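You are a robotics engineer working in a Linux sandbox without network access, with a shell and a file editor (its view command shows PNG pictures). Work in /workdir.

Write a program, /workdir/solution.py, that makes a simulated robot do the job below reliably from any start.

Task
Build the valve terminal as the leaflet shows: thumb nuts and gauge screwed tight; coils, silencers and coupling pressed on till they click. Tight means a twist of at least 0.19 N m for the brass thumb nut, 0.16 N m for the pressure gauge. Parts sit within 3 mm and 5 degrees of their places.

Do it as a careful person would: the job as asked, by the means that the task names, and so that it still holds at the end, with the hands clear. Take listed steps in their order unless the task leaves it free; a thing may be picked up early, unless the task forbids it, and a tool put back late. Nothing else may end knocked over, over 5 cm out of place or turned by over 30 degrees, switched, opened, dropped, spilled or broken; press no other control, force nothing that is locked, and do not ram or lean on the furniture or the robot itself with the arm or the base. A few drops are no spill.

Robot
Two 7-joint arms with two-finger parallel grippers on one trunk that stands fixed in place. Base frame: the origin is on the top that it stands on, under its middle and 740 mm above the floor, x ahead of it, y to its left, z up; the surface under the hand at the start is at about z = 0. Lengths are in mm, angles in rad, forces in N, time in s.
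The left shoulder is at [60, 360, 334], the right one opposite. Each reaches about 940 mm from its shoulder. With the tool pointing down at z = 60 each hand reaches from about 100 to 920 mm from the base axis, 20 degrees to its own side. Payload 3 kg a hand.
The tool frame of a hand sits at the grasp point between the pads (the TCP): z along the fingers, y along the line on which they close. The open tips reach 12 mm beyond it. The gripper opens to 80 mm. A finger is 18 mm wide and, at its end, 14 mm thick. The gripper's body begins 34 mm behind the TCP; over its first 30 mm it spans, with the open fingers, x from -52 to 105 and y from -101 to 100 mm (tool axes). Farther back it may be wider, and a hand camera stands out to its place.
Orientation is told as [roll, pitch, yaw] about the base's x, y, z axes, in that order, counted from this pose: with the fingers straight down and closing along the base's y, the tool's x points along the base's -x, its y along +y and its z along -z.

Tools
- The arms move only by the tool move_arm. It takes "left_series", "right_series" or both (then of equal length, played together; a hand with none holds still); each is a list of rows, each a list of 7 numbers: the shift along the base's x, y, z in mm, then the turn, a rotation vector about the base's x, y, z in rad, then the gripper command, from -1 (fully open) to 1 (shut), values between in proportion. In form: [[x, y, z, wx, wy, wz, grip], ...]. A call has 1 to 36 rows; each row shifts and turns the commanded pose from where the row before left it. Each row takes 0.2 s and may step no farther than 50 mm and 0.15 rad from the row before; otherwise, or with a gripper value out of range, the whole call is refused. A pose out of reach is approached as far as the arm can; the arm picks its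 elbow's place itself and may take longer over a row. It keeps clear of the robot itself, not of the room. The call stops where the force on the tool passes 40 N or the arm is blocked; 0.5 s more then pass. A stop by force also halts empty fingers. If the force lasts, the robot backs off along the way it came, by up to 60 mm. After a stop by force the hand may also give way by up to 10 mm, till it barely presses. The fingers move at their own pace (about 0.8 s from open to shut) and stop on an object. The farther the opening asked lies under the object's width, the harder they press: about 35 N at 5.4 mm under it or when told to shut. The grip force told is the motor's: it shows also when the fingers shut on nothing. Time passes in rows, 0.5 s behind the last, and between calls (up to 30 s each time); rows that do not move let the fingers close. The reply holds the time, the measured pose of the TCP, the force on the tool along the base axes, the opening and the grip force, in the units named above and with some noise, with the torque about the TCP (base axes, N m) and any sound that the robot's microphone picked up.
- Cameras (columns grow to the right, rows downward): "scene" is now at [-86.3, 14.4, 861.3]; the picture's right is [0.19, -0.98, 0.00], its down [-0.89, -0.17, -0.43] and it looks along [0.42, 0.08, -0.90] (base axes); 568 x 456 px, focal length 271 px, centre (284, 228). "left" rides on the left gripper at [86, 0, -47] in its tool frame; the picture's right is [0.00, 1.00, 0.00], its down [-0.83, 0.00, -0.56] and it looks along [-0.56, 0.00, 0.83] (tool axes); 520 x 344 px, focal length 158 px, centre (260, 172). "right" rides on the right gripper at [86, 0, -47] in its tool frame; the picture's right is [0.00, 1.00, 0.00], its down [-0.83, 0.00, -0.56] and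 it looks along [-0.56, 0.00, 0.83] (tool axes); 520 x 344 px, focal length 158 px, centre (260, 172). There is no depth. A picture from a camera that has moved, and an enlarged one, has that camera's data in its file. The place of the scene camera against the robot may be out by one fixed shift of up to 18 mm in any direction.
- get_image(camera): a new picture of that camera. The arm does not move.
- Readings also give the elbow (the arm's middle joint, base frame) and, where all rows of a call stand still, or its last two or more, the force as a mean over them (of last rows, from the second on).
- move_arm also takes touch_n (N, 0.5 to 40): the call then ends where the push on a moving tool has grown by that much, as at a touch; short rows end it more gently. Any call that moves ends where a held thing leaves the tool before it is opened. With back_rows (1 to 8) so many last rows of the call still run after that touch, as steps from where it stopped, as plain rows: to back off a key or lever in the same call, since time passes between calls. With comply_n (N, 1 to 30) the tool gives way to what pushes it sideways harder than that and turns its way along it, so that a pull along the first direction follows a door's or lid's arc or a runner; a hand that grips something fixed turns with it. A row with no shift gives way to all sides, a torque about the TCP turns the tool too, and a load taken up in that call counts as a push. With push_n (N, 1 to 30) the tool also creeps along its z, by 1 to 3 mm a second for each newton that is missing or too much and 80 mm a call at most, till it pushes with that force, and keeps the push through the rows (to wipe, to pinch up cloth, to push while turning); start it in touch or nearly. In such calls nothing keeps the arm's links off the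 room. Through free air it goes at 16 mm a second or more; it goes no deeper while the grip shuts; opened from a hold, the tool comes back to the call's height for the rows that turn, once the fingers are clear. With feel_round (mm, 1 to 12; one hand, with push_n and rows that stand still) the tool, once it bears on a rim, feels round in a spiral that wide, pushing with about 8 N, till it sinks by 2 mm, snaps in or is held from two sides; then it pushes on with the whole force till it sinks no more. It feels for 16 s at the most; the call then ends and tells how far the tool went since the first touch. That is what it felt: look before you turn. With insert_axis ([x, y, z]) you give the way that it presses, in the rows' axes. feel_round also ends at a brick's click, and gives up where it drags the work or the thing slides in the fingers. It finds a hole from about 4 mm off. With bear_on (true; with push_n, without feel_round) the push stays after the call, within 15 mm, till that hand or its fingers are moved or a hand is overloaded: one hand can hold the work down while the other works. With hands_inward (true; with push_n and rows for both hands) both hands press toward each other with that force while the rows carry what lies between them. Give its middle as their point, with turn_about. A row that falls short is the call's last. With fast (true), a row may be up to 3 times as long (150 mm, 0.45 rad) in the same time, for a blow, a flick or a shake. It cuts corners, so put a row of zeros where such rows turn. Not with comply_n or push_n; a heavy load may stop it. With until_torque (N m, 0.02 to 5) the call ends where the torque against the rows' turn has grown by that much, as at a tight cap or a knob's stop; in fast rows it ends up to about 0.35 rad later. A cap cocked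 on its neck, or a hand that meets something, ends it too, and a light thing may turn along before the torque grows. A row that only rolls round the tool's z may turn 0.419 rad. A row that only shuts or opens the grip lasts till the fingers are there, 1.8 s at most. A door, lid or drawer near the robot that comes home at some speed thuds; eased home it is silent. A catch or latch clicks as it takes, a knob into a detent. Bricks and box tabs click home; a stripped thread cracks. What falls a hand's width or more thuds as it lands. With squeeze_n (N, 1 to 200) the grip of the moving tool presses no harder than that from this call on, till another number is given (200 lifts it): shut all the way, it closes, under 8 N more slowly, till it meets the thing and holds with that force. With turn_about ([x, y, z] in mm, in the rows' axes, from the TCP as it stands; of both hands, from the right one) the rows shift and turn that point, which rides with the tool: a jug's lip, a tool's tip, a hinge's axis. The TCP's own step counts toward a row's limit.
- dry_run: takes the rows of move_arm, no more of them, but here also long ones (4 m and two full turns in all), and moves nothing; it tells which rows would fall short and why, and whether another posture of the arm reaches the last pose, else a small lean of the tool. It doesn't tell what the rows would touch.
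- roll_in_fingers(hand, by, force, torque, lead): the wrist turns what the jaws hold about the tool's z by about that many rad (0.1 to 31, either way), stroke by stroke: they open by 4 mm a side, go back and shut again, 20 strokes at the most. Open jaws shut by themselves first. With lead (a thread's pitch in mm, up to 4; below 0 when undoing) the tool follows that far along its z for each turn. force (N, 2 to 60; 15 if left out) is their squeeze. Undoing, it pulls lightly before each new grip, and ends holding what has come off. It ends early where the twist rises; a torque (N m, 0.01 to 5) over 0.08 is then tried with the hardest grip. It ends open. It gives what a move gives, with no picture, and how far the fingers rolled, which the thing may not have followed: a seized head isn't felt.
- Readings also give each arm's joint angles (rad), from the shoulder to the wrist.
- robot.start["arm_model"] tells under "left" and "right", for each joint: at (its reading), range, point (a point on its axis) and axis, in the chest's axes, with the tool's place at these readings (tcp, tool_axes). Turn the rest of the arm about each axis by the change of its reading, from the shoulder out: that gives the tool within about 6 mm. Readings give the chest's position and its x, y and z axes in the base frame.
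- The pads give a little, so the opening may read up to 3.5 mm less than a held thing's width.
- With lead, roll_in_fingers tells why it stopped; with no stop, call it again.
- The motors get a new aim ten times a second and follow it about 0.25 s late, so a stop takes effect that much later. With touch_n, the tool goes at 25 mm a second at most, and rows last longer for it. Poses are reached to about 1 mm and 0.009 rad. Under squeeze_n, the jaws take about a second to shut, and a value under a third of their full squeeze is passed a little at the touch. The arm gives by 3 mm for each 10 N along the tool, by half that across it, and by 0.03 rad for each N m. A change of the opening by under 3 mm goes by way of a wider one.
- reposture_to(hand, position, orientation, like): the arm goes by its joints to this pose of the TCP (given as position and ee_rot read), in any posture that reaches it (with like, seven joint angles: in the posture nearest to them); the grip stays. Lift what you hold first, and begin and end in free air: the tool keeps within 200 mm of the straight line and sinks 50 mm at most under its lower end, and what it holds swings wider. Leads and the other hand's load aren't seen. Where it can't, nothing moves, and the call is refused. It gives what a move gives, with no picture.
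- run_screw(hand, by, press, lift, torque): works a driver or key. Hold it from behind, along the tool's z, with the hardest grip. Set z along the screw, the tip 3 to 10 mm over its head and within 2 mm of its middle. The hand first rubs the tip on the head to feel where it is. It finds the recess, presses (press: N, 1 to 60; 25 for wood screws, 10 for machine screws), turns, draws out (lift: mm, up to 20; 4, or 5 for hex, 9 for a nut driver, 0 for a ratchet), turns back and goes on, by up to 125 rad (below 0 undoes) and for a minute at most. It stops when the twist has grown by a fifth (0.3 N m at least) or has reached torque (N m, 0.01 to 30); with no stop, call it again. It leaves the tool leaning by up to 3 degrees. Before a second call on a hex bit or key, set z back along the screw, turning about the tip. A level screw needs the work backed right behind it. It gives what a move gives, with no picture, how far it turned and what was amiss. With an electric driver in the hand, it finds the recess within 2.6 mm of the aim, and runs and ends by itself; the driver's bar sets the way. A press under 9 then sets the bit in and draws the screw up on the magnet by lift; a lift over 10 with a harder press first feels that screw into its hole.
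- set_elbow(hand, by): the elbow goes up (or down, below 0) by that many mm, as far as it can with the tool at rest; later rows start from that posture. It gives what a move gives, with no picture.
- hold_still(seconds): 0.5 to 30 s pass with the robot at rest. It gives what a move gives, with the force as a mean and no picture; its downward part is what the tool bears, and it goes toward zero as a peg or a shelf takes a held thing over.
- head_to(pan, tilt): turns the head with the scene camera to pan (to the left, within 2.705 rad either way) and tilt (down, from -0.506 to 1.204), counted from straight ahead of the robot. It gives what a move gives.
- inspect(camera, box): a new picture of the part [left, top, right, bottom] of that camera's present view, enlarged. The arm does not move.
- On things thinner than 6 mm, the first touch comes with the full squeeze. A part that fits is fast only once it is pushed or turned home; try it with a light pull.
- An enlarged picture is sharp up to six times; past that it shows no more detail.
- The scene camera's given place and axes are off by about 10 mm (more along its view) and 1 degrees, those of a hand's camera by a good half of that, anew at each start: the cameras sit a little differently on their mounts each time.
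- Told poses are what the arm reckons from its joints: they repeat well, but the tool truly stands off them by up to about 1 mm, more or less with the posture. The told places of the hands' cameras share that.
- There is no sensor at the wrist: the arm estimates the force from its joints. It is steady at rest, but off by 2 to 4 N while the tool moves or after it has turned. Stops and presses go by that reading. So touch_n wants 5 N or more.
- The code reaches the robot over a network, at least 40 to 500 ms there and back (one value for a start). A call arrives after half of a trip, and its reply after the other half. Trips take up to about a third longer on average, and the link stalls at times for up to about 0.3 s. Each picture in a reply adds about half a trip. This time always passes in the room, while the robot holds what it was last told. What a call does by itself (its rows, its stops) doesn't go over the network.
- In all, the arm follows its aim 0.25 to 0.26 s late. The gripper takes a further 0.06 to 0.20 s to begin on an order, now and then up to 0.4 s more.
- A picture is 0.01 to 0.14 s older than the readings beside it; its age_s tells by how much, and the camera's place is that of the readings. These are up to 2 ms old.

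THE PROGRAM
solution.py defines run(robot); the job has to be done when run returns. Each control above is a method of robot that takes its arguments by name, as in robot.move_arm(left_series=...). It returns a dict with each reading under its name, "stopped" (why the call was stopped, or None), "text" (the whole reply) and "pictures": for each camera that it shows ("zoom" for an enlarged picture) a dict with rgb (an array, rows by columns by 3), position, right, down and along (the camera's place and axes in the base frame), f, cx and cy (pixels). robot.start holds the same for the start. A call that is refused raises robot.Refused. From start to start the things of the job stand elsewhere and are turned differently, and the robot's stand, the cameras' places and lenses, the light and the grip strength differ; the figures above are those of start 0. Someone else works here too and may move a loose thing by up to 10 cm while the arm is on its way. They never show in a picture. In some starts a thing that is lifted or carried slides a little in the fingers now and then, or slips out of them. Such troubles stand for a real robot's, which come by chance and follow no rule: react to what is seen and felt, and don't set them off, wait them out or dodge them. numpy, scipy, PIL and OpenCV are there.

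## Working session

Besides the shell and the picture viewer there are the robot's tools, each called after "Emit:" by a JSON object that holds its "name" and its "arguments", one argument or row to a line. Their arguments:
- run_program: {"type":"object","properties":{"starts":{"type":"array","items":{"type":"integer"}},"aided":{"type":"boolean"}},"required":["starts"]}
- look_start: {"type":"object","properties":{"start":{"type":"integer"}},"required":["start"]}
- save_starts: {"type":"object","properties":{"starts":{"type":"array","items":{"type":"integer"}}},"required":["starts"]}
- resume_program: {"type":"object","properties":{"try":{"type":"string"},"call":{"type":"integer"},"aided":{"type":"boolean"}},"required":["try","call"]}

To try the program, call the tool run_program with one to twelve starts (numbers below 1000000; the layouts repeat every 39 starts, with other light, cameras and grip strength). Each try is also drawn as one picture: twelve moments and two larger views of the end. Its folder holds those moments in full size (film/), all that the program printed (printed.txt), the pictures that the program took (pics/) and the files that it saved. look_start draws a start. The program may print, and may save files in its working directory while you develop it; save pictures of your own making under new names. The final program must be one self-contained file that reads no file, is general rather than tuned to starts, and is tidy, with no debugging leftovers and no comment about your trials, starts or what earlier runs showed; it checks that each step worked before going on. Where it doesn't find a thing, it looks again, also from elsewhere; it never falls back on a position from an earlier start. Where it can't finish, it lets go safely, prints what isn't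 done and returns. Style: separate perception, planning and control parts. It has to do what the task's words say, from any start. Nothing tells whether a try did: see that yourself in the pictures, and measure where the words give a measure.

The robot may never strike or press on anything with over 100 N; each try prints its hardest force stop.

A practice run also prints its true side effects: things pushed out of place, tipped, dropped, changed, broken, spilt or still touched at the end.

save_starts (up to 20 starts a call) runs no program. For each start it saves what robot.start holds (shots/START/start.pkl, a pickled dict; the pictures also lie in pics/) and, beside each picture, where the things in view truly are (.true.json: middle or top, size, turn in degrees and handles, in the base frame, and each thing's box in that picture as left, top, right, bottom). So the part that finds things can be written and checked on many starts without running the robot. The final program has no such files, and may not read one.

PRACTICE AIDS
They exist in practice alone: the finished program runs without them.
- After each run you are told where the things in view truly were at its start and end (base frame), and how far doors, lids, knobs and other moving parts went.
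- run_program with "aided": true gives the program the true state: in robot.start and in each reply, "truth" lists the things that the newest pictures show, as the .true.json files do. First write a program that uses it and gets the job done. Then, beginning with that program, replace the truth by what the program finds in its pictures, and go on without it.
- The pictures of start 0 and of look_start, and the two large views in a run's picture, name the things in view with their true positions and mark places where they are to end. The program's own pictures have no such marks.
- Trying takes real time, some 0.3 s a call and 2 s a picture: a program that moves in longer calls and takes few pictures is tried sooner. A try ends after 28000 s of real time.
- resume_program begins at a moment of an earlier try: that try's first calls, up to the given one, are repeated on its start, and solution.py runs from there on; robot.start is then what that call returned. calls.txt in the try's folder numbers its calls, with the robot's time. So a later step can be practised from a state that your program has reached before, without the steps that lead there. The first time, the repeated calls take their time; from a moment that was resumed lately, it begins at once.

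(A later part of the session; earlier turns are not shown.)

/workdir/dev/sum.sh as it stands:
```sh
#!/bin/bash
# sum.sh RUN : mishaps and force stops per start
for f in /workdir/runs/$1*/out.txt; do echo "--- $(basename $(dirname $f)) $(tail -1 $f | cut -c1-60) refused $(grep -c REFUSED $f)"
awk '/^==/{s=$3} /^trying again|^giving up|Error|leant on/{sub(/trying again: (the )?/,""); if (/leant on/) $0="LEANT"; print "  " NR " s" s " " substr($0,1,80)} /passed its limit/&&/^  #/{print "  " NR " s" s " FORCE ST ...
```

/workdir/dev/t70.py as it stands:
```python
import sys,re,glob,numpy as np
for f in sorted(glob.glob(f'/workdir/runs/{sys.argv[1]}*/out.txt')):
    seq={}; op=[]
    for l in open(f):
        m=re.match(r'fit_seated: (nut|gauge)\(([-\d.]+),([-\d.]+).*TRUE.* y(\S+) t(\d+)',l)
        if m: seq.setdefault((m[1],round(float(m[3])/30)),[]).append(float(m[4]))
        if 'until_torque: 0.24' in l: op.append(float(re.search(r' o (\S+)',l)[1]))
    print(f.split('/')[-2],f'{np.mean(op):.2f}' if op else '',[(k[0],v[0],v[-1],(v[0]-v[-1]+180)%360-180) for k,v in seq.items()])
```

Emit:
{"name": "run_program", "arguments": {
  "starts": [201,123,175,252,118,131,119,172,20,21,22,23],
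  "aided": true
}}

```text
start 201: the program ran to its end; ended at 1553 s after 756 calls; force stops 1, the hardest at 43 N; side effects: none; picture: runs/042_start201/film.png
truly, at the start (base frame, mm): seal plate middle [280.0, -2.0, 12.0], turned -90.0 degrees; solenoid valve middle [404.0, 60.0, 26.0], turned 101.0 degrees; seal plate middle [276.0, 66.0, 12.0], turned -99.0 degrees; solenoid valve middle [100.0, -46.0, 26.0], turned 53.0 degrees; seal plate middle [287.0, 115.0, 12.0], turned -87.0 degrees; blanking block middle [141.0, 230.0, 14.0], turned 52.0 degrees; seal plate middle [274.0, 166.0, 12.0], turned -88.0 degrees; solenoid valve middle [393.0, 135.0, 26.0], turned 97.0 degrees; clamp bar middle [432.0, -148.0, 4.0], turned -80.0 degrees; brass thumb nut middle [216.0, -238.0, 8.0], turned -97.0 degrees; brass thumb nut middle [379.0, -381.0, 8.0], turned 100.0 degrees; valve coil middle [299.0, 236.0, 14.0], turned 109.0 degrees; valve coil middle [238.0, -186.0, 14.0], turned -90.0 degrees; valve coil middle [541.0, 138.0, 14.0], turned -2.0 degrees; pressure gauge middle [597.0, -429.0, 17.0], turned 19.0 degrees; silencer middle [333.0, -361.0, 23.0], turned -62.0 degrees
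truly, at the end (base frame, mm): solenoid valve middle [355.0, -178.0, 57.0], turned -90.0 degrees; solenoid valve middle [355.0, -266.0, 57.0], turned -90.0 degrees; seal plate middle [355.0, -266.0, 30.0], turned -90.0 degrees; blanking block middle [355.0, -222.0, 46.0], turned -90.0 degrees; seal plate middle [355.0, -222.0, 30.0], turned 90.0 degrees; solenoid valve middle [355.0, -134.0, 57.0], turned -90.0 degrees; clamp bar middle [340.0, -200.0, 64.0], turned 90.0 degrees; brass thumb nut middle [339.0, -308.0, 75.0], turned 3.0 degrees; brass thumb nut middle [339.0, -92.0, 75.0], turned -40.0 degrees; valve coil middle [369.0, -266.0, 74.0], turned -162.0 degrees; valve coil middle [369.0, -178.0, 74.0], turned -135.0 degrees; valve coil middle [369.0, -134.0, 74.0], turned 28.0 degrees; pressure gauge middle [287.0, -230.0, 38.0], turned -138.0 degrees; silencer middle [287.0, -290.0, 39.0], turned -9.0 degrees; silencer middle [287.0, -110.0, 39.0], turned 107.0 degrees

start 123: the program ran to its end; ended at 1341 s after 759 calls; force stops 1, the hardest at 40 N; side effects: none; picture: runs/042_start123/film.png
truly, at the start (base frame, mm): seal plate middle [280.0, -2.0, 12.0], turned -90.0 degrees; solenoid valve middle [404.0, 60.0, 26.0], turned 101.0 degrees; seal plate middle [276.0, 66.0, 12.0], turned -99.0 degrees; solenoid valve middle [100.0, -46.0, 26.0], turned 53.0 degrees; seal plate middle [287.0, 115.0, 12.0], turned -87.0 degrees; blanking block middle [141.0, 230.0, 14.0], turned 52.0 degrees; seal plate middle [274.0, 166.0, 12.0], turned -88.0 degrees; solenoid valve middle [394.0, 135.0, 26.0], turned 97.0 degrees; clamp bar middle [432.0, -148.0, 4.0], turned -80.0 degrees; brass thumb nut middle [216.0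, -238.0, 8.0], turned -97.0 degrees; brass thumb nut middle [379.0, -381.0, 8.0], turned 100.0 degrees; valve coil middle [299.0, 236.0, 14.0], turned 109.0 degrees; valve coil middle [238.0, -186.0, 14.0], turned -90.0 degrees; valve coil middle [541.0, 138.0, 14.0], turned -2.0 degrees; pressure gauge middle [597.0, -430.0, 17.0], turned 19.0 degrees; silencer middle [333.0, -361.0, 23.0], turned -62.0 degrees
truly, at the end (base frame, mm): solenoid valve middle [355.0, -178.0, 57.0], turned -90.0 degrees; solenoid valve middle [355.0, -266.0, 57.0], turned -91.0 degrees; seal plate middle [355.0, -266.0, 30.0], turned -90.0 degrees; blanking block middle [355.0, -222.0, 46.0], turned -91.0 degrees; seal plate middle [355.0, -222.0, 30.0], turned 89.0 degrees; solenoid valve middle [355.0, -134.0, 57.0], turned -90.0 degrees; clamp bar middle [339.0, -200.0, 64.0], turned -90.0 degrees; brass thumb nut middle [339.0, -308.0, 75.0], turned -1.0 degrees; brass thumb nut middle [339.0, -92.0, 75.0], turned -34.0 degrees; valve coil middle [369.0, -266.0, 74.0], turned -163.0 degrees; valve coil middle [369.0, -178.0, 74.0], turned -166.0 degrees; valve coil middle [369.0, -134.0, 74.0], turned 27.0 degrees; pressure gauge middle [287.0, -230.0, 38.0], turned -138.0 degrees; silencer middle [287.0, -290.0, 39.0], turned -25.0 degrees; silencer middle [287.0, -110.0, 39.0], turned 107.0 degrees; hose coupling middle [287.0, -170.0, 33.0], turned -2.0 degrees

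start 175: the program ran to its end; ended at 1739 s after 955 calls; force stops 2, the hardest at 40 N; side effects: none; picture: runs/042_start175/film.png
truly, at the start (base frame, mm): seal plate middle [280.0, -202.0, 12.0], turned -90.0 degrees; solenoid valve middle [52.0, -151.0, 26.0], turned 153.0 degrees; seal plate middle [283.0, -150.0, 12.0], turned -91.0 degrees; solenoid valve middle [428.0, -199.0, 26.0], turned 25.0 degrees; seal plate middle [282.0, -80.0, 12.0], turned -89.0 degrees; blanking block middle [545.0, -64.0, 14.0], turned 108.0 degrees; seal plate middle [280.0, -34.0, 12.0], turned -90.0 degrees; solenoid valve middle [476.0, -310.0, 26.0], turned 96.0 degrees; clamp bar middle [475.0, -529.0, 4.0], turned -109.0 degrees; brass thumb nut middle [219.0, -424.0, 8.0], turned 130.0 degrees; brass thumb nut middle [383.0, -681.0, 8.0], turned -127.0 degrees; valve coil middle [443.0, -50.0, 14.0], turned 56.0 degrees; valve coil middle [417.0, -311.0, 14.0], turned -95.0 degrees; valve coil middle [452.0, -378.0, 14.0], turned 93.0 degrees; pressure gauge middle [204.0, -572.0, 17.0], turned -62.0 degrees; silencer middle [251.0, -316.0, 23.0], turned 163.0 degrees
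truly, at the end (base frame, mm): seal plate middle [355.0, -466.0, 30.0], turned -90.0 degrees; solenoid valve middle [355.0, -466.0, 57.0], turned -90.0 degrees; seal plate middle [355.0, -334.0, 30.0], turned -90.0 degrees; solenoid valve middle [355.0, -334.0, 57.0], turned -90.0 degrees; seal plate middle [355.0, -422.0, 30.0], turned 90.0 degrees; blanking block middle [355.0, -422.0, 46.0], turned -90.0 degrees; seal plate middle [355.0, -378.0, 30.0], turned -90.0 degrees; solenoid valve middle [355.0, -378.0, 57.0], turned -90.0 degrees; clamp bar middle [339.0, -400.0, 64.0], turned -90.0 degrees; brass thumb nut middle [339.0, -508.0, 75.0], turned 109.0 degrees; brass thumb nut middle [339.0, -292.0, 75.0], turned 94.0 degrees; valve coil middle [369.0, -334.0, 74.0], turned 101.0 degrees; valve coil middle [369.0, -466.0, 74.0], turned 76.0 degrees; valve coil middle [369.0, -378.0, 74.0], turned 144.0 degrees; pressure gauge middle [287.0, -430.0, 38.0], turned 66.0 degrees; silencer middle [287.0, -490.0, 39.0], turned 8.0 degrees

start 252: the program ran to its end; ended at 1394 s after 712 calls; force stops 2, the hardest at 40 N; side effects: none; picture: runs/042_start252/film.png
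truly, at the start (base frame, mm): seal plate middle [280.0, 294.0, 12.0], turned -85.0 degrees; solenoid valve middle [403.0, 370.0, 26.0], turned 54.0 degrees; seal plate middle [279.0, 351.0, 12.0], turned -88.0 degrees; solenoid valve middle [432.0, 14.0, 26.0], turned 38.0 degrees; seal plate middle [287.0, 403.0, 12.0], turned -90.0 degrees; blanking block middle [504.0, 515.0, 14.0], turned -90.0 degrees; seal plate middle [277.0, 461.0, 12.0], turned -78.0 degrees; solenoid valve middle [482.0, 429.0, 26.0], turned 137.0 degrees; clamp bar middle [373.0, -313.0, 4.0], turned -2.0 degrees; brass thumb nut middle [487.0, 128.0, 8.0], turned -54.0 degrees; brass thumb nut middle [401.0, -89.0, 8.0], turned -89.0 degrees; valve coil middle [240.0, 89.0, 14.0], turned 50.0 degrees; valve coil middle [214.0, 212.0, 14.0], turned -32.0 degrees; valve coil middle [384.0, 482.0, 14.0], turned -113.0 degrees; pressure gauge middle [169.0, 133.0, 17.0], turned -141.0 degrees; silencer middle [350.0, -106.0, 23.0], turned -17.0 degrees
truly, at the end (base frame, mm): seal plate middle [355.0, 166.0, 30.0], turned 90.0 degrees; solenoid valve middle [355.0, 166.0, 57.0], turned -90.0 degrees; seal plate middle [355.0, 122.0, 30.0], turned -90.0 degrees; solenoid valve middle [355.0, 34.0, 57.0], turned -90.0 degrees; seal plate middle [355.0, 34.0, 30.0], turned 90.0 degrees; blanking block middle [355.0, 78.0, 46.0], turned 90.0 degrees; seal plate middle [355.0, 78.0, 30.0], turned -90.0 degrees; solenoid valve middle [355.0, 122.0, 57.0], turned -90.0 degrees; clamp bar middle [339.0, 100.0, 64.0], turned -90.0 degrees; brass thumb nut middle [339.0, 208.0, 75.0], turned -112.0 degrees; brass thumb nut middle [339.0, -8.0, 75.0], turned -7.0 degrees; valve coil middle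 [369.0, 166.0, 74.0], turned -61.0 degrees; valve coil middle [369.0, 122.0, 74.0], turned -8.0 degrees; valve coil middle [369.0, 34.0, 74.0], turned -129.0 degrees; pressure gauge middle [287.0, 70.0, 38.0], turned 167.0 degrees; silencer middle [287.0, 10.0, 39.0], turned -61.0 degrees

start 118: the program ran to its end; ended at 1372 s after 751 calls; force stops 0; side effects: none; picture: runs/042_start118/film.png
truly, at the start (base frame, mm): seal plate middle [287.0, 193.0, 12.0], turned -85.0 degrees; solenoid valve middle [234.0, 100.0, 26.0], turned -147.0 degrees; seal plate middle [280.0, 254.0, 12.0], turned -90.0 degrees; solenoid valve middle [410.0, 174.0, 26.0], turned 129.0 degrees; seal plate middle [277.0, 309.0, 12.0], turned -87.0 degrees; blanking block middle [510.0, 205.0, 14.0], turned 27.0 degrees; seal plate middle [280.0, 366.0, 12.0], turned -90.0 degrees; solenoid valve middle [412.0, 294.0, 26.0], turned -149.0 degrees; clamp bar middle [341.0, -162.0, 4.0], turned 180.0 degrees; brass thumb nut middle [160.0, -222.0, 8.0], turned -6.0 degrees; brass thumb nut middle [423.0, -230.0, 8.0], turned -15.0 degrees; valve coil middle [449.0, 53.0, 14.0], turned -123.0 degrees; valve coil middle [487.0, -61.0, 14.0], turned -156.0 degrees; valve coil middle [406.0, 372.0, 14.0], turned 97.0 degrees; pressure gauge middle [382.0, -290.0, 17.0], turned 161.0 degrees; silencer middle [480.0, -123.0, 23.0], turned -117.0 degrees
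truly, at the end (base frame, mm): solenoid valve middle [355.0, -66.0, 57.0], turned -90.0 degrees; solenoid valve middle [355.0, 22.0, 57.0], turned -90.0 degrees; seal plate middle [355.0, -22.0, 30.0], turned 90.0 degrees; blanking block middle [355.0, -22.0, 46.0], turned -90.0 degrees; seal plate middle [355.0, -66.0, 30.0], turned -90.0 degrees; solenoid valve middle [355.0, 66.0, 57.0], turned -90.0 degrees; clamp bar middle [339.0, 0.0, 64.0], turned -90.0 degrees; brass thumb nut middle [339.0, -108.0, 75.0], turned 18.0 degrees; brass thumb nut middle [339.0, 108.0, 75.0], turned -87.0 degrees; valve coil middle [369.0, 66.0, 74.0], turned 40.0 degrees; valve coil middle [369.0, 22.0, 74.0], turned -125.0 degrees; valve coil middle [369.0, -66.0, 74.0], turned -44.0 degrees; pressure gauge middle [287.0, -30.0, 38.0], turned -160.0 degrees; silencer middle [287.0, 90.0, 39.0], turned -86.0 degrees; silencer middle [287.0, -90.0, 39.0], turned 80.0 degrees

start 131: the program ran to its end; ended at 1589 s after 927 calls; force stops 1, the hardest at 40 N; side effects: none; picture: runs/042_start131/film.png
truly, at the start (base frame, mm): seal plate middle [277.0, -199.0, 12.0], turned -86.0 degrees; solenoid valve middle [135.0, -106.0, 26.0], turned 73.0 degrees; seal plate middle [279.0, -141.0, 12.0], turned -90.0 degrees; solenoid valve middle [400.0, -21.0, 26.0], turned 59.0 degrees; seal plate middle [285.0, -89.0, 12.0], turned -83.0 degrees; blanking block middle [119.0, -182.0, 14.0], turned -175.0 degrees; seal plate middle [280.0, -34.0, 12.0], turned -90.0 degrees; solenoid valve middle [451.0, -198.0, 26.0], turned 136.0 degrees; clamp bar middle [505.0, -705.0, 4.0], turned -166.0 degrees; valve coil middle [456.0, -426.0, 14.0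], turned 95.0 degrees; valve coil middle [372.0, -211.0, 14.0], turned 146.0 degrees; valve coil middle [211.0, -247.0, 14.0], turned -83.0 degrees; silencer middle [464.0, -277.0, 23.0], turned -146.0 degrees; hose coupling middle [440.0, -481.0, 17.0], turned 84.0 degrees; valve leaflet middle [662.0, -347.0, 133.0], turned -87.0 degrees; cylinder cap middle [430.0, 115.0, 7.0], turned -90.0 degrees
truly, at the end (base frame, mm): solenoid valve middle [355.0, -378.0, 57.0], turned -90.0 degrees; solenoid valve middle [355.0, -334.0, 57.0], turned -90.0 degrees; blanking block middle [355.0, -422.0, 46.0], turned 90.0 degrees; solenoid valve middle [355.0, -466.0, 57.0], turned -90.0 degrees; clamp bar middle [339.0, -401.0, 64.0], turned -90.0 degrees; brass thumb nut middle [339.0, -292.0, 75.0], turned -114.0 degrees; brass thumb nut middle [339.0, -508.0, 75.0], turned 152.0 degrees; valve coil middle [369.0, -378.0, 74.0], turned 51.0 degrees; valve coil middle [369.0, -334.0, 74.0], turned -154.0 degrees; valve coil middle [369.0, -466.0, 74.0], turned -159.0 degrees; pressure gauge middle [287.0, -430.0, 38.0], turned -112.0 degrees; silencer middle [287.0, -310.0, 39.0], turned 12.0 degrees; silencer middle [287.0, -490.0, 39.0], turned 134.0 degrees; hose coupling middle [287.0, -370.0, 33.0], turned 129.0 degrees

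start 119: the program ran to its end; ended at 1265 s after 656 calls; force stops 1, the hardest at 40 N; side effects: none; picture: runs/042_start119/film.png
truly, at the start (base frame, mm): seal plate middle [280.0, 198.0, 12.0], turned -90.0 degrees; solenoid valve middle [368.0, 211.0, 26.0], turned 25.0 degrees; seal plate middle [280.0, 260.0, 12.0], turned -84.0 degrees; solenoid valve middle [559.0, 295.0, 26.0], turned 149.0 degrees; seal plate middle [276.0, 317.0, 12.0], turned -91.0 degrees; blanking block middle [538.0, 183.0, 14.0], turned 168.0 degrees; seal plate middle [275.0, 360.0, 12.0], turned -87.0 degrees; solenoid valve middle [401.0, 436.0, 26.0], turned 11.0 degrees; clamp bar middle [174.0, -146.0, 4.0], turned -100.0 degrees; brass thumb nut middle [390.0, -204.0, 8.0], turned -140.0 degrees; brass thumb nut middle [438.0, 75.0, 8.0], turned 157.0 degrees; valve coil middle [217.0, 206.0, 14.0], turned 83.0 degrees; valve coil middle [462.0, 217.0, 14.0], turned -156.0 degrees; valve coil middle [457.0, 353.0, 14.0], turned -29.0 degrees; pressure gauge middle [221.0, -160.0, 17.0], turned 72.0 degrees; silencer middle [303.0, -311.0, 23.0], turned -36.0 degrees
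truly, at the end (base frame, mm): seal plate middle [355.0, -66.0, 30.0], turned -90.0 degrees; solenoid valve middle [355.0, 66.0, 57.0], turned -90.0 degrees; solenoid valve middle [355.0, -66.0, 57.0], turned -89.0 degrees; blanking block middle [355.0, -22.0, 46.0], turned 90.0 degrees; seal plate middle [355.0, -22.0, 30.0], turned 90.0 degrees; solenoid valve middle [355.0, 22.0, 57.0], turned -90.0 degrees; clamp bar middle [339.0, 0.0, 64.0], turned -90.0 degrees; brass thumb nut middle [339.0, 108.0, 75.0], turned 161.0 degrees; brass thumb nut middle [339.0, -108.0, 75.0], turned -117.0 degrees; valve coil middle [369.0, -66.0, 74.0], turned 40.0 degrees; valve coil middle [369.0, 66.0, 74.0], turned -138.0 degrees; valve coil middle [369.0, 22.0, 74.0], turned -28.0 degrees; pressure gauge middle [287.0, -30.0, 38.0], turned 126.0 degrees; silencer middle [287.0, -90.0, 39.0], turned 16.0 degrees; silencer middle [287.0, 90.0, 39.0], turned 49.0 degrees

start 172: the program ran to its end; ended at 1313 s after 764 calls; force stops 0; side effects: none; picture: runs/042_start172/film.png
truly, at the start (base frame, mm): seal plate middle [224.0, 154.0, 12.0], turned -88.0 degrees; solenoid valve middle [385.0, -41.0, 26.0], turned 77.0 degrees; seal plate middle [229.0, 212.0, 12.0], turned -82.0 degrees; solenoid valve middle [100.0, -4.0, 26.0], turned -79.0 degrees; seal plate middle [232.0, 271.0, 12.0], turned -94.0 degrees; blanking block middle [-6.0, 157.0, 14.0], turned -65.0 degrees; seal plate middle [223.0, 315.0, 12.0], turned -94.0 degrees; solenoid valve middle [325.0, 166.0, 26.0], turned 128.0 degrees; clamp bar middle [367.0, -364.0, 4.0], turned 144.0 degrees; brass thumb nut middle [394.0, -149.0, 8.0], turned -174.0 degrees;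 brass thumb nut middle [78.0, -207.0, 8.0], turned 84.0 degrees; valve coil middle [459.0, 232.0, 14.0], turned 168.0 degrees; valve coil middle [42.0, 215.0, 14.0], turned 13.0 degrees; valve coil middle [117.0, 75.0, 14.0], turned -153.0 degrees; silencer middle [393.0, -225.0, 23.0], turned 166.0 degrees; hose coupling middle [449.0, -81.0, 17.0], turned 47.0 degrees
truly, at the end (base frame, mm): solenoid valve middle [305.0, -28.0, 57.0], turned -90.0 degrees; solenoid valve middle [305.0, -116.0, 57.0], turned -90.0 degrees; seal plate middle [305.0, -72.0, 30.0], turned 90.0 degrees; blanking block middle [305.0, -72.0, 46.0], turned 90.0 degrees; seal plate middle [305.0, -116.0, 30.0], turned -90.0 degrees; solenoid valve middle [305.0, 16.0, 57.0], turned -90.0 degrees; clamp bar middle [289.0, -50.0, 64.0], turned 90.0 degrees; brass thumb nut middle [289.0, 58.0, 75.0], turned -99.0 degrees; brass thumb nut middle [289.0, -158.0, 75.0], turned 118.0 degrees; valve coil middle [319.0, 16.0, 74.0], turned -177.0 degrees; valve coil middle [319.0, -116.0, 74.0], turned 73.0 degrees; valve coil middle [319.0, -28.0, 74.0], turned 27.0 degrees; pressure gauge middle [237.0, -80.0, 38.0], turned 43.0 degrees; silencer middle [237.0, -140.0, 39.0], turned -138.0 degrees; hose coupling middle [237.0, -20.0, 33.0], turned 32.0 degrees

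start 20: the program ran to its end; ended at 1195 s after 658 calls; force stops 1, the hardest at 40 N; side effects: none; picture: runs/042_start20/film.png
truly, at the start (base frame, mm): seal plate middle [279.0, 142.0, 12.0], turned -90.0 degrees; solenoid valve middle [483.0, 98.0, 26.0], turned -81.0 degrees; seal plate middle [282.0, 213.0, 12.0], turned -82.0 degrees; solenoid valve middle [348.0, 218.0, 26.0], turned -179.0 degrees; seal plate middle [280.0, 260.0, 12.0], turned -90.0 degrees; blanking block middle [488.0, 34.0, 14.0], turned -4.0 degrees; seal plate middle [285.0, 315.0, 12.0], turned -86.0 degrees; solenoid valve middle [555.0, 205.0, 26.0], turned 127.0 degrees; clamp bar middle [464.0, -328.0, 4.0], turned -13.0 degrees; brass thumb nut middle [438.0, -84.0, 8.0], turned -16.0 degrees; brass thumb nut middle [342.0, -252.0, 8.0], turned 131.0 degrees; valve coil middle [450.0, 147.0, 14.0], turned -108.0 degrees; valve coil middle [367.0, 322.0, 14.0], turned 62.0 degrees; valve coil middle [144.0, 44.0, 14.0], turned 119.0 degrees; pressure gauge middle [380.0, -400.0, 17.0], turned 86.0 degrees; silencer middle [242.0, -151.0, 23.0], turned 96.0 degrees
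truly, at the end (base frame, mm): solenoid valve middle [355.0, 16.0, 57.0], turned -90.0 degrees; seal plate middle [355.0, -116.0, 30.0], turned -90.0 degrees; solenoid valve middle [355.0, -28.0, 57.0], turned -90.0 degrees; seal plate middle [355.0, -72.0, 30.0], turned 90.0 degrees; blanking block middle [355.0, -72.0, 46.0], turned 90.0 degrees; solenoid valve middle [355.0, -116.0, 57.0], turned -90.0 degrees; clamp bar middle [339.0, -50.0, 64.0], turned 90.0 degrees; brass thumb nut middle [339.0, -158.0, 75.0], turned 5.0 degrees; brass thumb nut middle [339.0, 58.0, 75.0], turned 110.0 degrees; valve coil middle [369.0, 16.0, 74.0], turned -168.0 degrees; valve coil middle [369.0, -116.0, 74.0], turned 2.0 degrees; valve coil middle [369.0, -28.0, 74.0], turned 89.0 degrees; pressure gauge middle [287.0, -80.0, 38.0], turned 138.0 degrees; silencer middle [287.0, -140.0, 39.0], turned 74.0 degrees; silencer middle [287.0, 40.0, 39.0], turned -119.0 degrees; hose coupling middle [287.0, -20.0, 33.0], turned 138.0 degrees

start 21: the program ran to its end; ended at 1865 s after 869 calls; force stops 0; side effects: none; picture: runs/042_start21/film.png
truly, at the start (base frame, mm): seal plate middle [281.0, -198.0, 12.0], turned -87.0 degrees; solenoid valve middle [120.0, -47.0, 26.0], turned -157.0 degrees; seal plate middle [280.0, -146.0, 12.0], turned -90.0 degrees; solenoid valve middle [202.0, -482.0, 26.0], turned -70.0 degrees; seal plate middle [281.0, -78.0, 12.0], turned -90.0 degrees; blanking block middle [442.0, -192.0, 14.0], turned 166.0 degrees; seal plate middle [280.0, -34.0, 12.0], turned -90.0 degrees; solenoid valve middle [163.0, -150.0, 26.0], turned -128.0 degrees; clamp bar middle [428.0, -600.0, 4.0], turned 92.0 degrees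; brass thumb nut middle [350.0, -862.0, 8.0], turned 105.0 degrees; brass thumb nut middle [241.0, -424.0, 8.0], turned -130.0 degrees; valve coil middle [402.0, -59.0, 14.0], turned 42.0 degrees; valve coil middle [501.0, -408.0, 14.0], turned 164.0 degrees; valve coil middle [227.0, -335.0, 14.0], turned -119.0 degrees; pressure gauge middle [339.0, -653.0, 17.0], turned -170.0 degrees; silencer middle [69.0, -557.0, 23.0], turned 162.0 degrees
truly, at the end (base frame, mm): solenoid valve middle [355.0, -378.0, 57.0], turned -90.0 degrees; seal plate middle [355.0, -466.0, 30.0], turned -90.0 degrees; solenoid valve middle [355.0, -466.0, 57.0], turned -90.0 degrees; blanking block middle [355.0, -422.0, 46.0], turned 90.0 degrees; solenoid valve middle [355.0, -334.0, 57.0], turned -90.0 degrees; clamp bar middle [339.0, -400.0, 64.0], turned 90.0 degrees; brass thumb nut middle [339.0, -292.0, 75.0], turned -51.0 degrees; brass thumb nut middle [339.0, -508.0, 75.0], turned -168.0 degrees; valve coil middle [369.0, -334.0, 74.0], turned 83.0 degrees; valve coil middle [369.0, -378.0, 74.0], turned 133.0 degrees; valve coil middle [369.0, -466.0, 74.0], turned 15.0 degrees; pressure gauge middle [287.0, -430.0, 38.0], turned 77.0 degrees; silencer middle [287.0, -490.0, 39.0], turned 169.0 degrees; silencer middle [287.0, -310.0, 39.0], turned 23.0 degrees

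start 22: the program ran to its end; ended at 1315 s after 714 calls; force stops 2, the hardest at 40 N; side effects: none; picture: runs/042_start22/film.png
truly, at the start (base frame, mm): seal plate middle [276.0, 141.0, 12.0], turned -94.0 degrees; solenoid valve middle [487.0, -137.0, 26.0], turned -37.0 degrees; seal plate middle [286.0, 196.0, 12.0], turned -94.0 degrees; solenoid valve middle [354.0, 396.0, 26.0], turned 123.0 degrees; seal plate middle [276.0, 270.0, 12.0], turned -87.0 degrees; blanking block middle [386.0, 208.0, 14.0], turned 112.0 degrees; seal plate middle [280.0, 316.0, 12.0], turned -90.0 degrees; solenoid valve middle [345.0, 302.0, 26.0], turned 7.0 degrees; clamp bar middle [416.0, -311.0, 4.0], turned -98.0 degrees; brass thumb nut middle [569.0, -285.0, 8.0], turned -45.0 degrees; brass thumb nut middle [339.0, -261.0, 8.0], turned 101.0 degrees; valve coil middle [201.0, 299.0, 14.0], turned -9.0 degrees; valve coil middle [425.0, -36.0, 14.0], turned 172.0 degrees; valve coil middle [184.0, 80.0, 14.0], turned -169.0 degrees; pressure gauge middle [403.0, -215.0, 17.0], turned 133.0 degrees; silencer middle [207.0, -84.0, 23.0], turned 81.0 degrees
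truly, at the end (base frame, mm): solenoid valve middle [355.0, 16.0, 57.0], turned -90.0 degrees; seal plate middle [355.0, -28.0, 30.0], turned -90.0 degrees; solenoid valve middle [355.0, -116.0, 57.0], turned -90.0 degrees; seal plate middle [355.0, -72.0, 30.0], turned 89.0 degrees; blanking block middle [355.0, -72.0, 46.0], turned 89.0 degrees; seal plate middle [355.0, -116.0, 30.0], turned 90.0 degrees; solenoid valve middle [355.0, -28.0, 57.0], turned -90.0 degrees; clamp bar middle [339.0, -50.0, 64.0], turned -90.0 degrees; brass thumb nut middle [339.0, 58.0, 75.0], turned -110.0 degrees; brass thumb nut middle [339.0, -158.0, 75.0], turned 101.0 degrees; valve coil middle [369.0, -116.0, 74.0], turned 20.0 degrees; valve coil middle [369.0, 16.0, 74.0], turned 159.0 degrees; valve coil middle [369.0, -28.0, 74.0], turned 162.0 degrees; pressure gauge middle [287.0, -80.0, 38.0], turned 170.0 degrees; silencer middle [287.0, 40.0, 39.0], turned 134.0 degrees; silencer middle [287.0, -140.0, 39.0], turned -51.0 degrees

start 23: the program ran to its end; ended at 1131 s after 723 calls; force stops 0; side effects: none; picture: runs/042_start23/film.png
truly, at the start (base frame, mm): seal plate middle [275.0, 200.0, 12.0], turned -87.0 degrees; solenoid valve middle [207.0, 96.0, 26.0], turned -68.0 degrees; seal plate middle [282.0, 266.0, 12.0], turned -92.0 degrees; solenoid valve middle [200.0, 249.0, 26.0], turned -87.0 degrees; seal plate middle [283.0, 310.0, 12.0], turned -84.0 degrees; blanking block middle [435.0, 439.0, 14.0], turned 113.0 degrees; seal plate middle [282.0, 364.0, 12.0], turned -98.0 degrees; solenoid valve middle [436.0, 169.0, 26.0], turned -180.0 degrees; clamp bar middle [453.0, -311.0, 4.0], turned -173.0 degrees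; brass thumb nut middle [211.0, -252.0, 8.0], turned -13.0 degrees; brass thumb nut middle [328.0, -422.0, 8.0], turned -110.0 degrees; valve coil middle [491.0, 12.0, 14.0], turned 23.0 degrees; valve coil middle [455.0, 71.0, 14.0], turned -66.0 degrees; valve coil middle [437.0, 318.0, 14.0], turned 126.0 degrees; pressure gauge middle [490.0, -215.0, 17.0], turned -116.0 degrees; silencer middle [245.0, -472.0, 23.0], turned -70.0 degrees
truly, at the end (base frame, mm): solenoid valve middle [355.0, 22.0, 57.0], turned -90.0 degrees; solenoid valve middle [355.0, -66.0, 57.0], turned -89.0 degrees; blanking block middle [355.0, -22.0, 46.0], turned 90.0 degrees; solenoid valve middle [355.0, 66.0, 57.0], turned -90.0 degrees; clamp bar middle [339.0, 0.0, 64.0], turned -90.0 degrees; brass thumb nut middle [339.0, -108.0, 75.0], turned 83.0 degrees; brass thumb nut middle [339.0, 108.0, 75.0], turned -173.0 degrees; valve coil middle [369.0, 22.0, 74.0], turned 52.0 degrees; valve coil middle [369.0, 66.0, 74.0], turned 70.0 degrees; valve coil middle [369.0, -66.0, 74.0], turned 126.0 degrees; pressure gauge middle [287.0, -30.0, 38.0], turned -109.0 degrees; silencer middle [287.0, -90.0, 39.0], turned 56.0 degrees; silencer middle [287.0, 90.0, 39.0], turned -37.0 degrees; hose coupling middle [287.0, 30.0, 33.0], turned -100.0 degrees
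```

```bash
cd /workdir;  export OMP_NUM_THREADS=1 OPENBLAS_NUM_THREADS=1 && dev/sum.sh 042 && python dev/t70.py 042; grep -c "not done" runs/042*/out.txt | grep -v ":0"; ls runs/042_start20 | grep -v "pkl" ; df -h /workdir | tail -1
```

```text
--- 042_start118 END t1372 real 2054 cpu 220 refused 0
  107 s0 right arm was stopped: stopped in row 10 (right hand): the force on the tool cha
  125 s0 right arm was stopped: stopped in row 7 (right hand): the held thing left the to
  297 s5 right arm was stopped: stopped in row 1 (right hand): the held thing left the to
  689 s11 left arm was stopped: stopped in row 1 (left hand): the held thing left the tool
  715 s11 left arm was stopped: stopped in row 16 (left hand): the held thing left the too
--- 042_start119 END t1265 real 1906 cpu 75 refused 1
  206 s3 FORCE STOP
  323 s7 left arm was stopped: stopped in row 5 (left hand): the held thing left the tool
--- 042_start123 END t1341 real 1974 cpu 160 refused 16
  205 s2 FORCE STOP
  817 s15 left arm finds no way to [ 220. -381.  130.]
  827 s15 left arm fell short of [ 218. -380.   54.]
  842 s15 left arm finds no way to [ 218. -380.  130.]
  850 s15 right arm finds no way to [ 219. -381.  134.]
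--- 042_start131 END t1589 real 2357 cpu 304 refused 5
  224 s2 FORCE STOP
  1019 s15 right arm finds no way to [ 286. -431.  114.]
--- 042_start172 END t1313 real 1949 cpu 133 refused 0
  422 s7 LEANT
  629 s11 twist on the thumb nut does not rise to 0.19 N m
--- 042_start175 END t1739 real 2531 cpu 267 refused 5
  151 s0 left arm finds no way to [ 258. -316.  144.]
  309 s3 FORCE STOP
  435 s6 blanking block does not lie as it was seen
  925 s12 right arm was stopped: stopped (right hand): the held thing left the tool; the c
  1061 s15 right arm finds no way to [ 286. -430.  114.]
--- 042_start20 END t1195 real 1697 cpu 82 refused 0
  202 s2 FORCE STOP
--- 042_start201 END t1553 real 2146 cpu 163 refused 16
  246 s3 FORCE STOP
  819 s15 left arm finds no way to [ 221. -381.  130.]
  829 s15 left arm fell short of [ 220. -381.   54.]
  843 s15 left arm finds no way to [ 220. -381.  130.]
  851 s15 right arm finds no way to [ 221. -381.  134.]
--- 042_start21 END t1865 real 2671 cpu 357 refused 3
  704 s11 valve coil does not lie as it was seen
  882 s15 right arm finds no way to [ 287. -430.  114.]
  915 s15 right arm finds no way to [ 140. -548.  130.]
  1055 s17 right arm finds no way to [  69. -556.  143.]
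  1082 s17 right arm finds no way to [  69. -557.  143.]
--- 042_start22 END t1314 real 1837 cpu 121 refused 0
  229 s3 FORCE STOP
  684 s13 right arm was stopped: stopped in row 1 (right hand): the held thing left the to
  765 s15 FORCE STOP
  766 s15 right arm was stopped: stopped in row 5 (right hand): the force on the tool pass
--- 042_start23 END t1130 real 1687 cpu 119 refused 1
  339 s7 left arm finds no way to [198. 248. 125.]
  865 s17 right arm was stopped: stopped (right hand): the held thing left the tool; the c
--- 042_start252 END t1394 real 2103 cpu 118 refused 1
  121 s0 FORCE STOP
  575 s11 twist on the thumb nut does not rise to 0.19 N m
  625 s11 valve coil does not lie as it was seen
  782 s15 FORCE STOP
  783 s15 right arm was stopped: stopped in row 5 (right hand): the force on the tool pass
042_start118  [('nut', 14.0, -87.0, 101.0), ('nut', 8.0, 18.0, -10.0), ('gauge', -159.0, -160.0, 1.0)]
042_start119  [('nut', -114.0, 161.0, 85.0), ('nut', -140.0, -117.0, -23.0), ('gauge', 126.0, 126.0, 0.0)]
042_start123  [('nut', 51.0, -34.0, 85.0), ('nut', -17.0, -1.0, -16.0), ('gauge', -138.0, -138.0, 0.0)]
042_start131  [('nut', -14.0, -114.0, 100.0), ('nut', 158.0, 152.0, 6.0), ('gauge', -111.0, -112.0, 1.0)]
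042_start172  [('nut', -19.0, -99.0, 80.0), ('nut', 106.0, 118.0, -12.0), ('gauge', 43.0, 43.0, 0.0)]
042_start175  [('nut', -167.0, 94.0, 99.0), ('nut', 93.0, 109.0, -16.0), ('gauge', 66.0, 66.0, 0.0)]
042_start20  [('nut', -153.0, 110.0, 97.0), ('nut', -9.0, 5.0, -14.0), ('gauge', 138.0, 138.0, 0.0)]
042_start201  [('nut', 50.0, -40.0, 90.0), ('nut', -15.0, 3.0, -18.0), ('gauge', -138.0, -138.0, 0.0)]
042_start21  [('nut', 53.0, -51.0, 104.0), ('nut', -177.0, -168.0, -9.0), ('gauge', 77.0, 77.0, 0.0)]
042_start22  [('nut', -8.0, -110.0, 102.0), ('nut', 94.0, 101.0, -7.0), ('gauge', 170.0, 170.0, 0.0)]
042_start23  [('nut', -70.0, -173.0, 103.0), ('nut', 69.0, 83.0, -14.0), ('gauge', -109.0, -109.0, 0.0)]
042_start252  [('nut', -35.0, -112.0, 77.0), ('nut', -20.0, -7.0, -13.0), ('gauge', 167.0, 167.0, 0.0)]
calls.txt
film
film.png
out.txt
pics
printed.txt
solution.py
/dev/vda        252G   11G   71G  13% /
```

View /workdir/runs/042_start21/film.png

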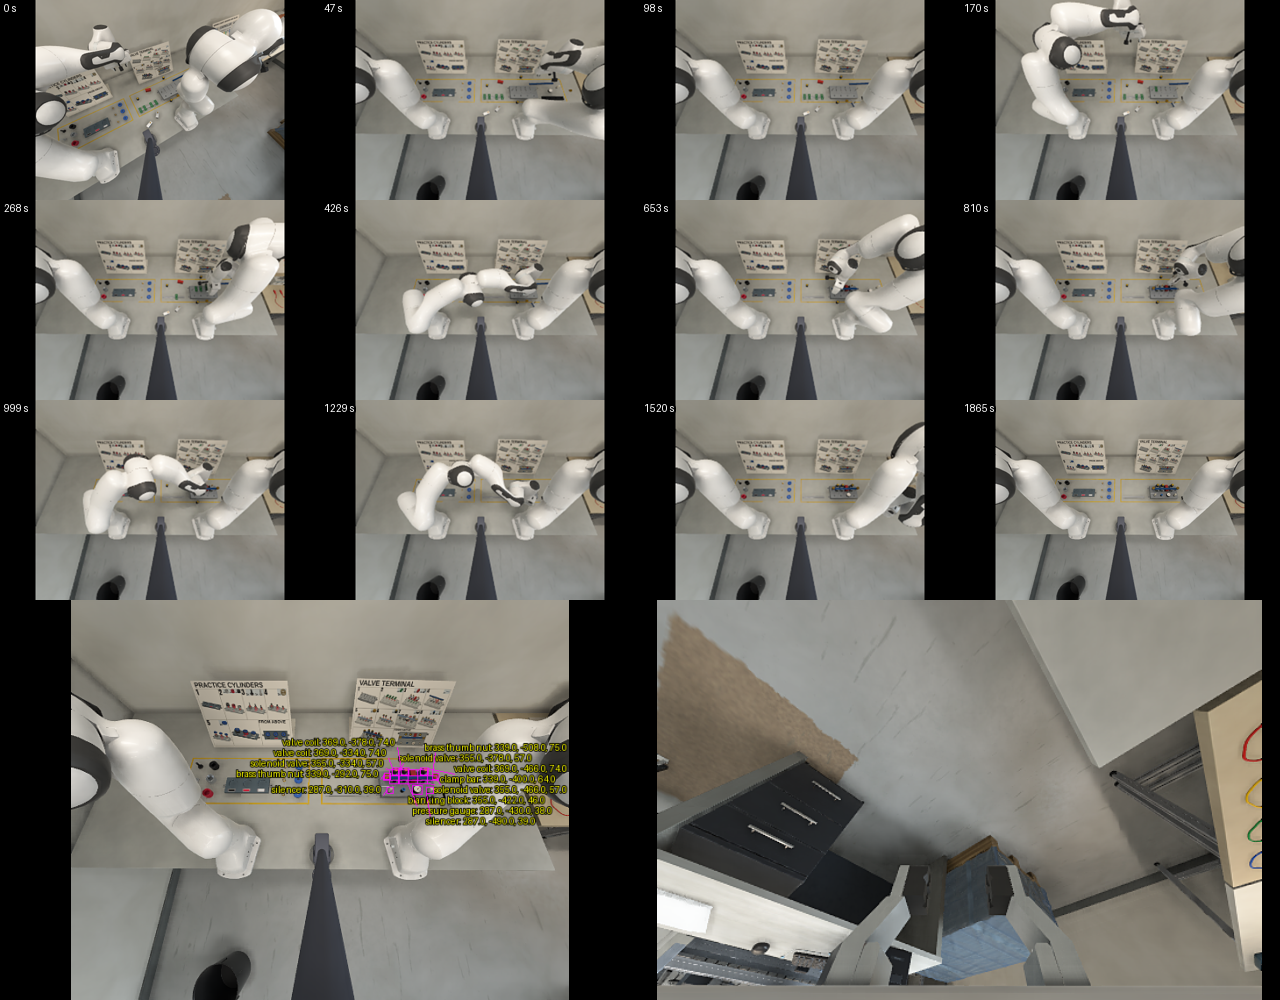

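```bash
cd /workdir && sed -n '405,428p' runs/042_start172/out.txt | sed -e 's/ q \[[^]]*\]//' | cut -c1-330; grep -l "leant on" runs/03[2-9]*/out.txt runs/04*/out.txt; cat runs/042_start172/printed.txt | head; sed -n '100,110p' runs/042_start118/out.txt | cut -c1-260; sed -n '760,767p' runs/042_start22/out.txt | cut -c1-260
```

```text
  #308 t482  {right: 1, touch_n: 8} [564.3, -465.6, 27.5] [-0.007, 0.787, -1.581] F [-0.5, 0.0, -0.7] T 0.02 o 23.9 q 
  #309 t483  {right: 1, touch_n: 8} [564.3, -465.6, 27.2] [-0.009, 0.787, -1.572] F [-0.5, 0.0, -0.2] T -0.11 o 23.9 q 
  #310 t484  {right: 1, touch_n: 8} [564.4, -465.4, 27.0] [0.005, 0.787, -1.562] F [-0.3, -0.5, -0.9] T -0.14 o 23.9 q 
  #311 t486  {right: 6, push_n: 6} [564.6, -466.2, 22.3] [0.002, 0.784, -1.565] F [-0.6, -0.1, 3.9] T 0.0 o 23.9 q 
  #312 t487  {right: 1} [564.6, -466.3, 22.3] [0.004, 0.786, -1.564] F [0.7, -0.4, 0.0] T 0.02 o 39.9 q 
  #313 t489  {right: 5} [563.8, -465.5, 115.5] [0.004, 0.782, -1.564] F [0.7, 0.4, -2.3] T -0.17 o 39.9 q 
plan: solenoid valve of 1: right cost 4.2 valve(564.6,-465.2,0.0 y-89.8 t0.0 m1.00) [564.6,-465.2,22.0 h0 l0] w56 o74.0 c2.9 
  #314 dry ok
  #315 t494  {right: 19} [564.7, -464.4, 123.4] [0.003, 0.009, 0.007] F [1.4, 1.8, -2.8] T -0.09 o 73.7
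  #316 inspect right [172, 90, 358, 212]
take_stock: valve(564.1,-465.6,-0.0 y-89.9 t0.0 m0.95) cpu0.5
plan: solenoid valve of 1: right cost 3.9 valve(564.1,-465.6,-0.0 y-89.9 t0.0 m0.95) [564.0,-465.6,22.0 h0 l0] w56 o74.0 c2.5 
  #317 t497  {right: 3} [563.9, -465.6, 69.7] [0.004, 0.005, 0.004] F [2.4, 1.8, -3.6] T -0.05 o 73.7 q 
  #318 inspect right [186, 151, 356, 264]
fit_resting: valve(564.1,-465.6,-0.0 y-89.9 t0.0 m0.95) -> valve(564.5,-465.7,-0.1 y-89.9 t0.0 m0.99) TRUE-est [0.5 0.7 0.6] y-180.0 t0 
fit[fetch]: valve(564.5,-465.7,-0.1 y-89.9 t0.0 m0.99) -> valve(564.3,-465.7,-0.0 y-90.0 t0.0 m0.97)  TRUE-est [0.7 0.6 0.5] y-180.0 t0
  #319 t498  {right: 1} [563.8, -465.3, 69.9] [0.004, 0.003, 0.004] F [2.2, 1.5, -3.4] T -0.11 o 73.7 q 
  #320 t501  {right: 13, touch_n: 8} [564.4, -465.4, 21.3] [0.007, 0.004, 0.004] F [-0.8, -0.4, 0.4] T 0.12 o 73.7 the right forearm leant on something, up to 5 N
  #321 t502  {right: 1, touch_n: 8} [564.2, -465.3, 22.0] [-0.002, 0.014, 0.003] F [0.1, -1.0, -0.8] T -0.1 o 73.7 q 
  #322 t503  {right: 1, touch_n: 8} [564.2, -465.3, 21.1] [-0.004, 0.005, 0.004] F [0.3, 0.3, 0.1] T 0.14 o 73.7 q 
  #323 t504  {right: 1, touch_n: 8} [564.2, -465.3, 21.0] [-0.004, 0.005, 0.004] F [0.1, -0.1, -0.2] T -0.02 o 73.7 q 
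  #324 t506  {right: 1} [564.0, -465.2, 21.0] [-0.004, 0.005, 0.004] F [0.7, -1.0, -0.3] T -0.01 o 55.9 q 
  #325 t507  {right: 5} [563.5, -464.9, 122.5] [-0.004, 0.012, 0.003] F [-0.1, -0.8, -0.8] T -0.21 o 55.9 q 
  #326 dry ok
runs/042_start172/out.txt
plan: seal plate of 1: right cost 21.0 valve(234.9,100.5,-0.0 y-57.3 t0.0 m0.95) [234.9,100.5,22.0 h123 l0] w24 o29.0 c11.5 cpu1.7
  #81 t132  {right: 3} [236.2, 100.7, 70.6] [0.0, 0.002, 2.131] F [4.4, 3.1, -3.1] T -0.05 o 28.6 q 
  #82 inspect right [147, 128, 369, 274]
fit_resting: valve(234.9,100.5,-0.0 y-57.3 t0.0 m0.95) -> valve(234.9,100.7,-0.0 y-57.3 t0.0 m0.96) TRUE-est [-0.9 -0.7  0.5] y-147.0 t0 
fit[fetch]: valve(234.9,100.7,-0.0 y-57.3 t0.0 m0.96) -> valve(234.9,100.6,-0.0 y-57.4 t0.0 m0.97)  TRUE-est [-1.  -0.6  0.5] y-147.0 t0
  #83 t133  {right: 1} [235.9, 100.9, 70.8] [0.0, 0.002, 2.14] F [3.7, 2.7, -3.3] T -0.07 o 28.6 q 
  #84 t136  {right: 13, touch_n: 8} [236.3, 101.5, 40.9] [0.0, 0.002, 2.14] F [-0.7, -1.6, 0.2] T 0.1 o 28.6 q [1.2, 0.4, 0.0, 2.4, -0.0, 0.3, -0.9] stopped in row 10 (right hand): the force on the tool changed by as much as was asked; the commanded pose now l
trying again: the right arm was stopped: stopped in row 10 (right hand): the force on the tool changed by as much as was asked; the commanded pose now lies on the row's line, as far along as the tool got
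  #85 t138  {right: 5} [235.8, 101.2, 113.6] [0.0, 0.002, 2.14] F [2.1, -1.2, -0.7] T 0.03 o 28.6 q 
plan: seal plate of 1: right cost 20.7 valve(234.9,100.5,-0.0 y-57.3 t0.0 m0.95) [225.2,115.6,30.0 h-57 l0] w24 o34.0 c1.8 cpu5.7
  #86 dry ok
  #591 t1063  {right: 14} [286.3, -80.5, 58.3] [-0.007, 0.005, -2.751] F [1.7, 4.6, -2.2] T 0.22 o 34.5 q [0.1, 0.2, 0.6, 2.8, -0.7, 0.2, -2.2]
  #592 t1066  {right: 11} [286.4, -80.4, 58.0] [-0.007, -0.002, -0.796] F [0.6, 5.7, -2.2] T 0.18 o 34.5 q [1.1, 0.2, -0.2, 2.8, 0.2, 0.2, 1.6]
  #593 t1071  {right: 14} [286.4, -80.4, 58.0] [-0.009, -0.002, -2.742] F [1.0, 3.7, -1.4] T -0.01 o 34.5 q [0.1, 0.2, 0.6, 2.8, -0.7, 0.2, -2.2]
  #594 t1074  {right: 11} [286.3, -80.4, 57.7] [-0.007, -0.004, -0.799] F [0.0, 5.4, -0.2] T 0.15 o 34.5 q [1.1, 0.2, -0.2, 2.8, 0.1, 0.2, 1.6]
  #595 t1079  {right: 14} [286.2, -80.5, 57.4] [-0.004, 0.0, -2.747] F [0.2, 1.9, -0.3] T 0.14 o 34.5 q [0.1, 0.2, 0.6, 2.8, -0.7, 0.2, -2.1]
  #596 t1081  {right: 5} [286.6, -81.2, 56.9] [0.002, 0.002, 1.897] F [2.5, 0.9, 0.6] T 0.33 o 34.5 q  stopped in row 5 (right hand): the force on the tool passed its limit at 40 N (the readings are from after the stop); the commanded pose is now the measured 
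trying again: the right arm was stopped: stopped in row 5 (right hand): the force on the tool passed its limit at 40 N (the readings are from after the stop); the commanded pose is now the measured one
  #597 t1082  {right: 1} [286.5, -81.3, 56.8] [0.003, 0.002, 1.897] F [1.6, 0.3, -1.2] T 0.16 o 42.5 q 
```

```bash
cd /workdir && ls runs/042_start172/film | head -20; grep -n "find_leaflet\|find_manifold" runs/042_start172/out.txt | head -3; grep -n "find_leaflet" runs/042_start172/out.txt; sed -n '412,413p;422p' runs/042_start172/out.txt | grep -o "q \[.*\]"; ls runs/042_start172/pics | head -30
```

```text
00_0s.png
01_44s.png
02_79s.png
03_134s.png
04_190s.png
05_312s.png
06_434s.png
07_633s.png
08_748s.png
09_923s.png
10_1080s.png
11_1313s.png
17:find_manifold: manifold(293.8,-45.0,0.0 y-1.7 t0.0 m1.00) cpu0.9
25:find_manifold: manifold(304.5,-49.0,0.0 y-1.7 t0.0 m1.00) 
29:find_manifold: manifold(308.3,-47.8,0.0 y0.0 t0.0 m0.93) 
85:find_leaflet: leaflet(490.8,-147.5,0.0 y0.4 t62.0 m0.79) cpu0.8
q [-2.3, -0.5, 2.2, 2.3, 0.7, 0.7, -0.7]
q [-2.4, -0.8, 2.3, 2.2, 1.1, 0.6, -0.9]
000_left.json
000_left.png
000_right.json
000_right.png
000_scene.json
000_scene.png
013_scene.json
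013_scene.png
014_zoom.json
014_zoom.png
015_zoom.json
015_zoom.png
016_zoom.json
016_zoom.png
017_zoom.json
017_zoom.png
018_zoom.json
018_zoom.png
019_zoom.json
019_zoom.png
028_zoom.json
028_zoom.png
031_zoom.json
031_zoom.png
035_zoom.json
035_zoom.png
038_zoom.json
038_zoom.png
041_zoom.json
041_zoom.png
```

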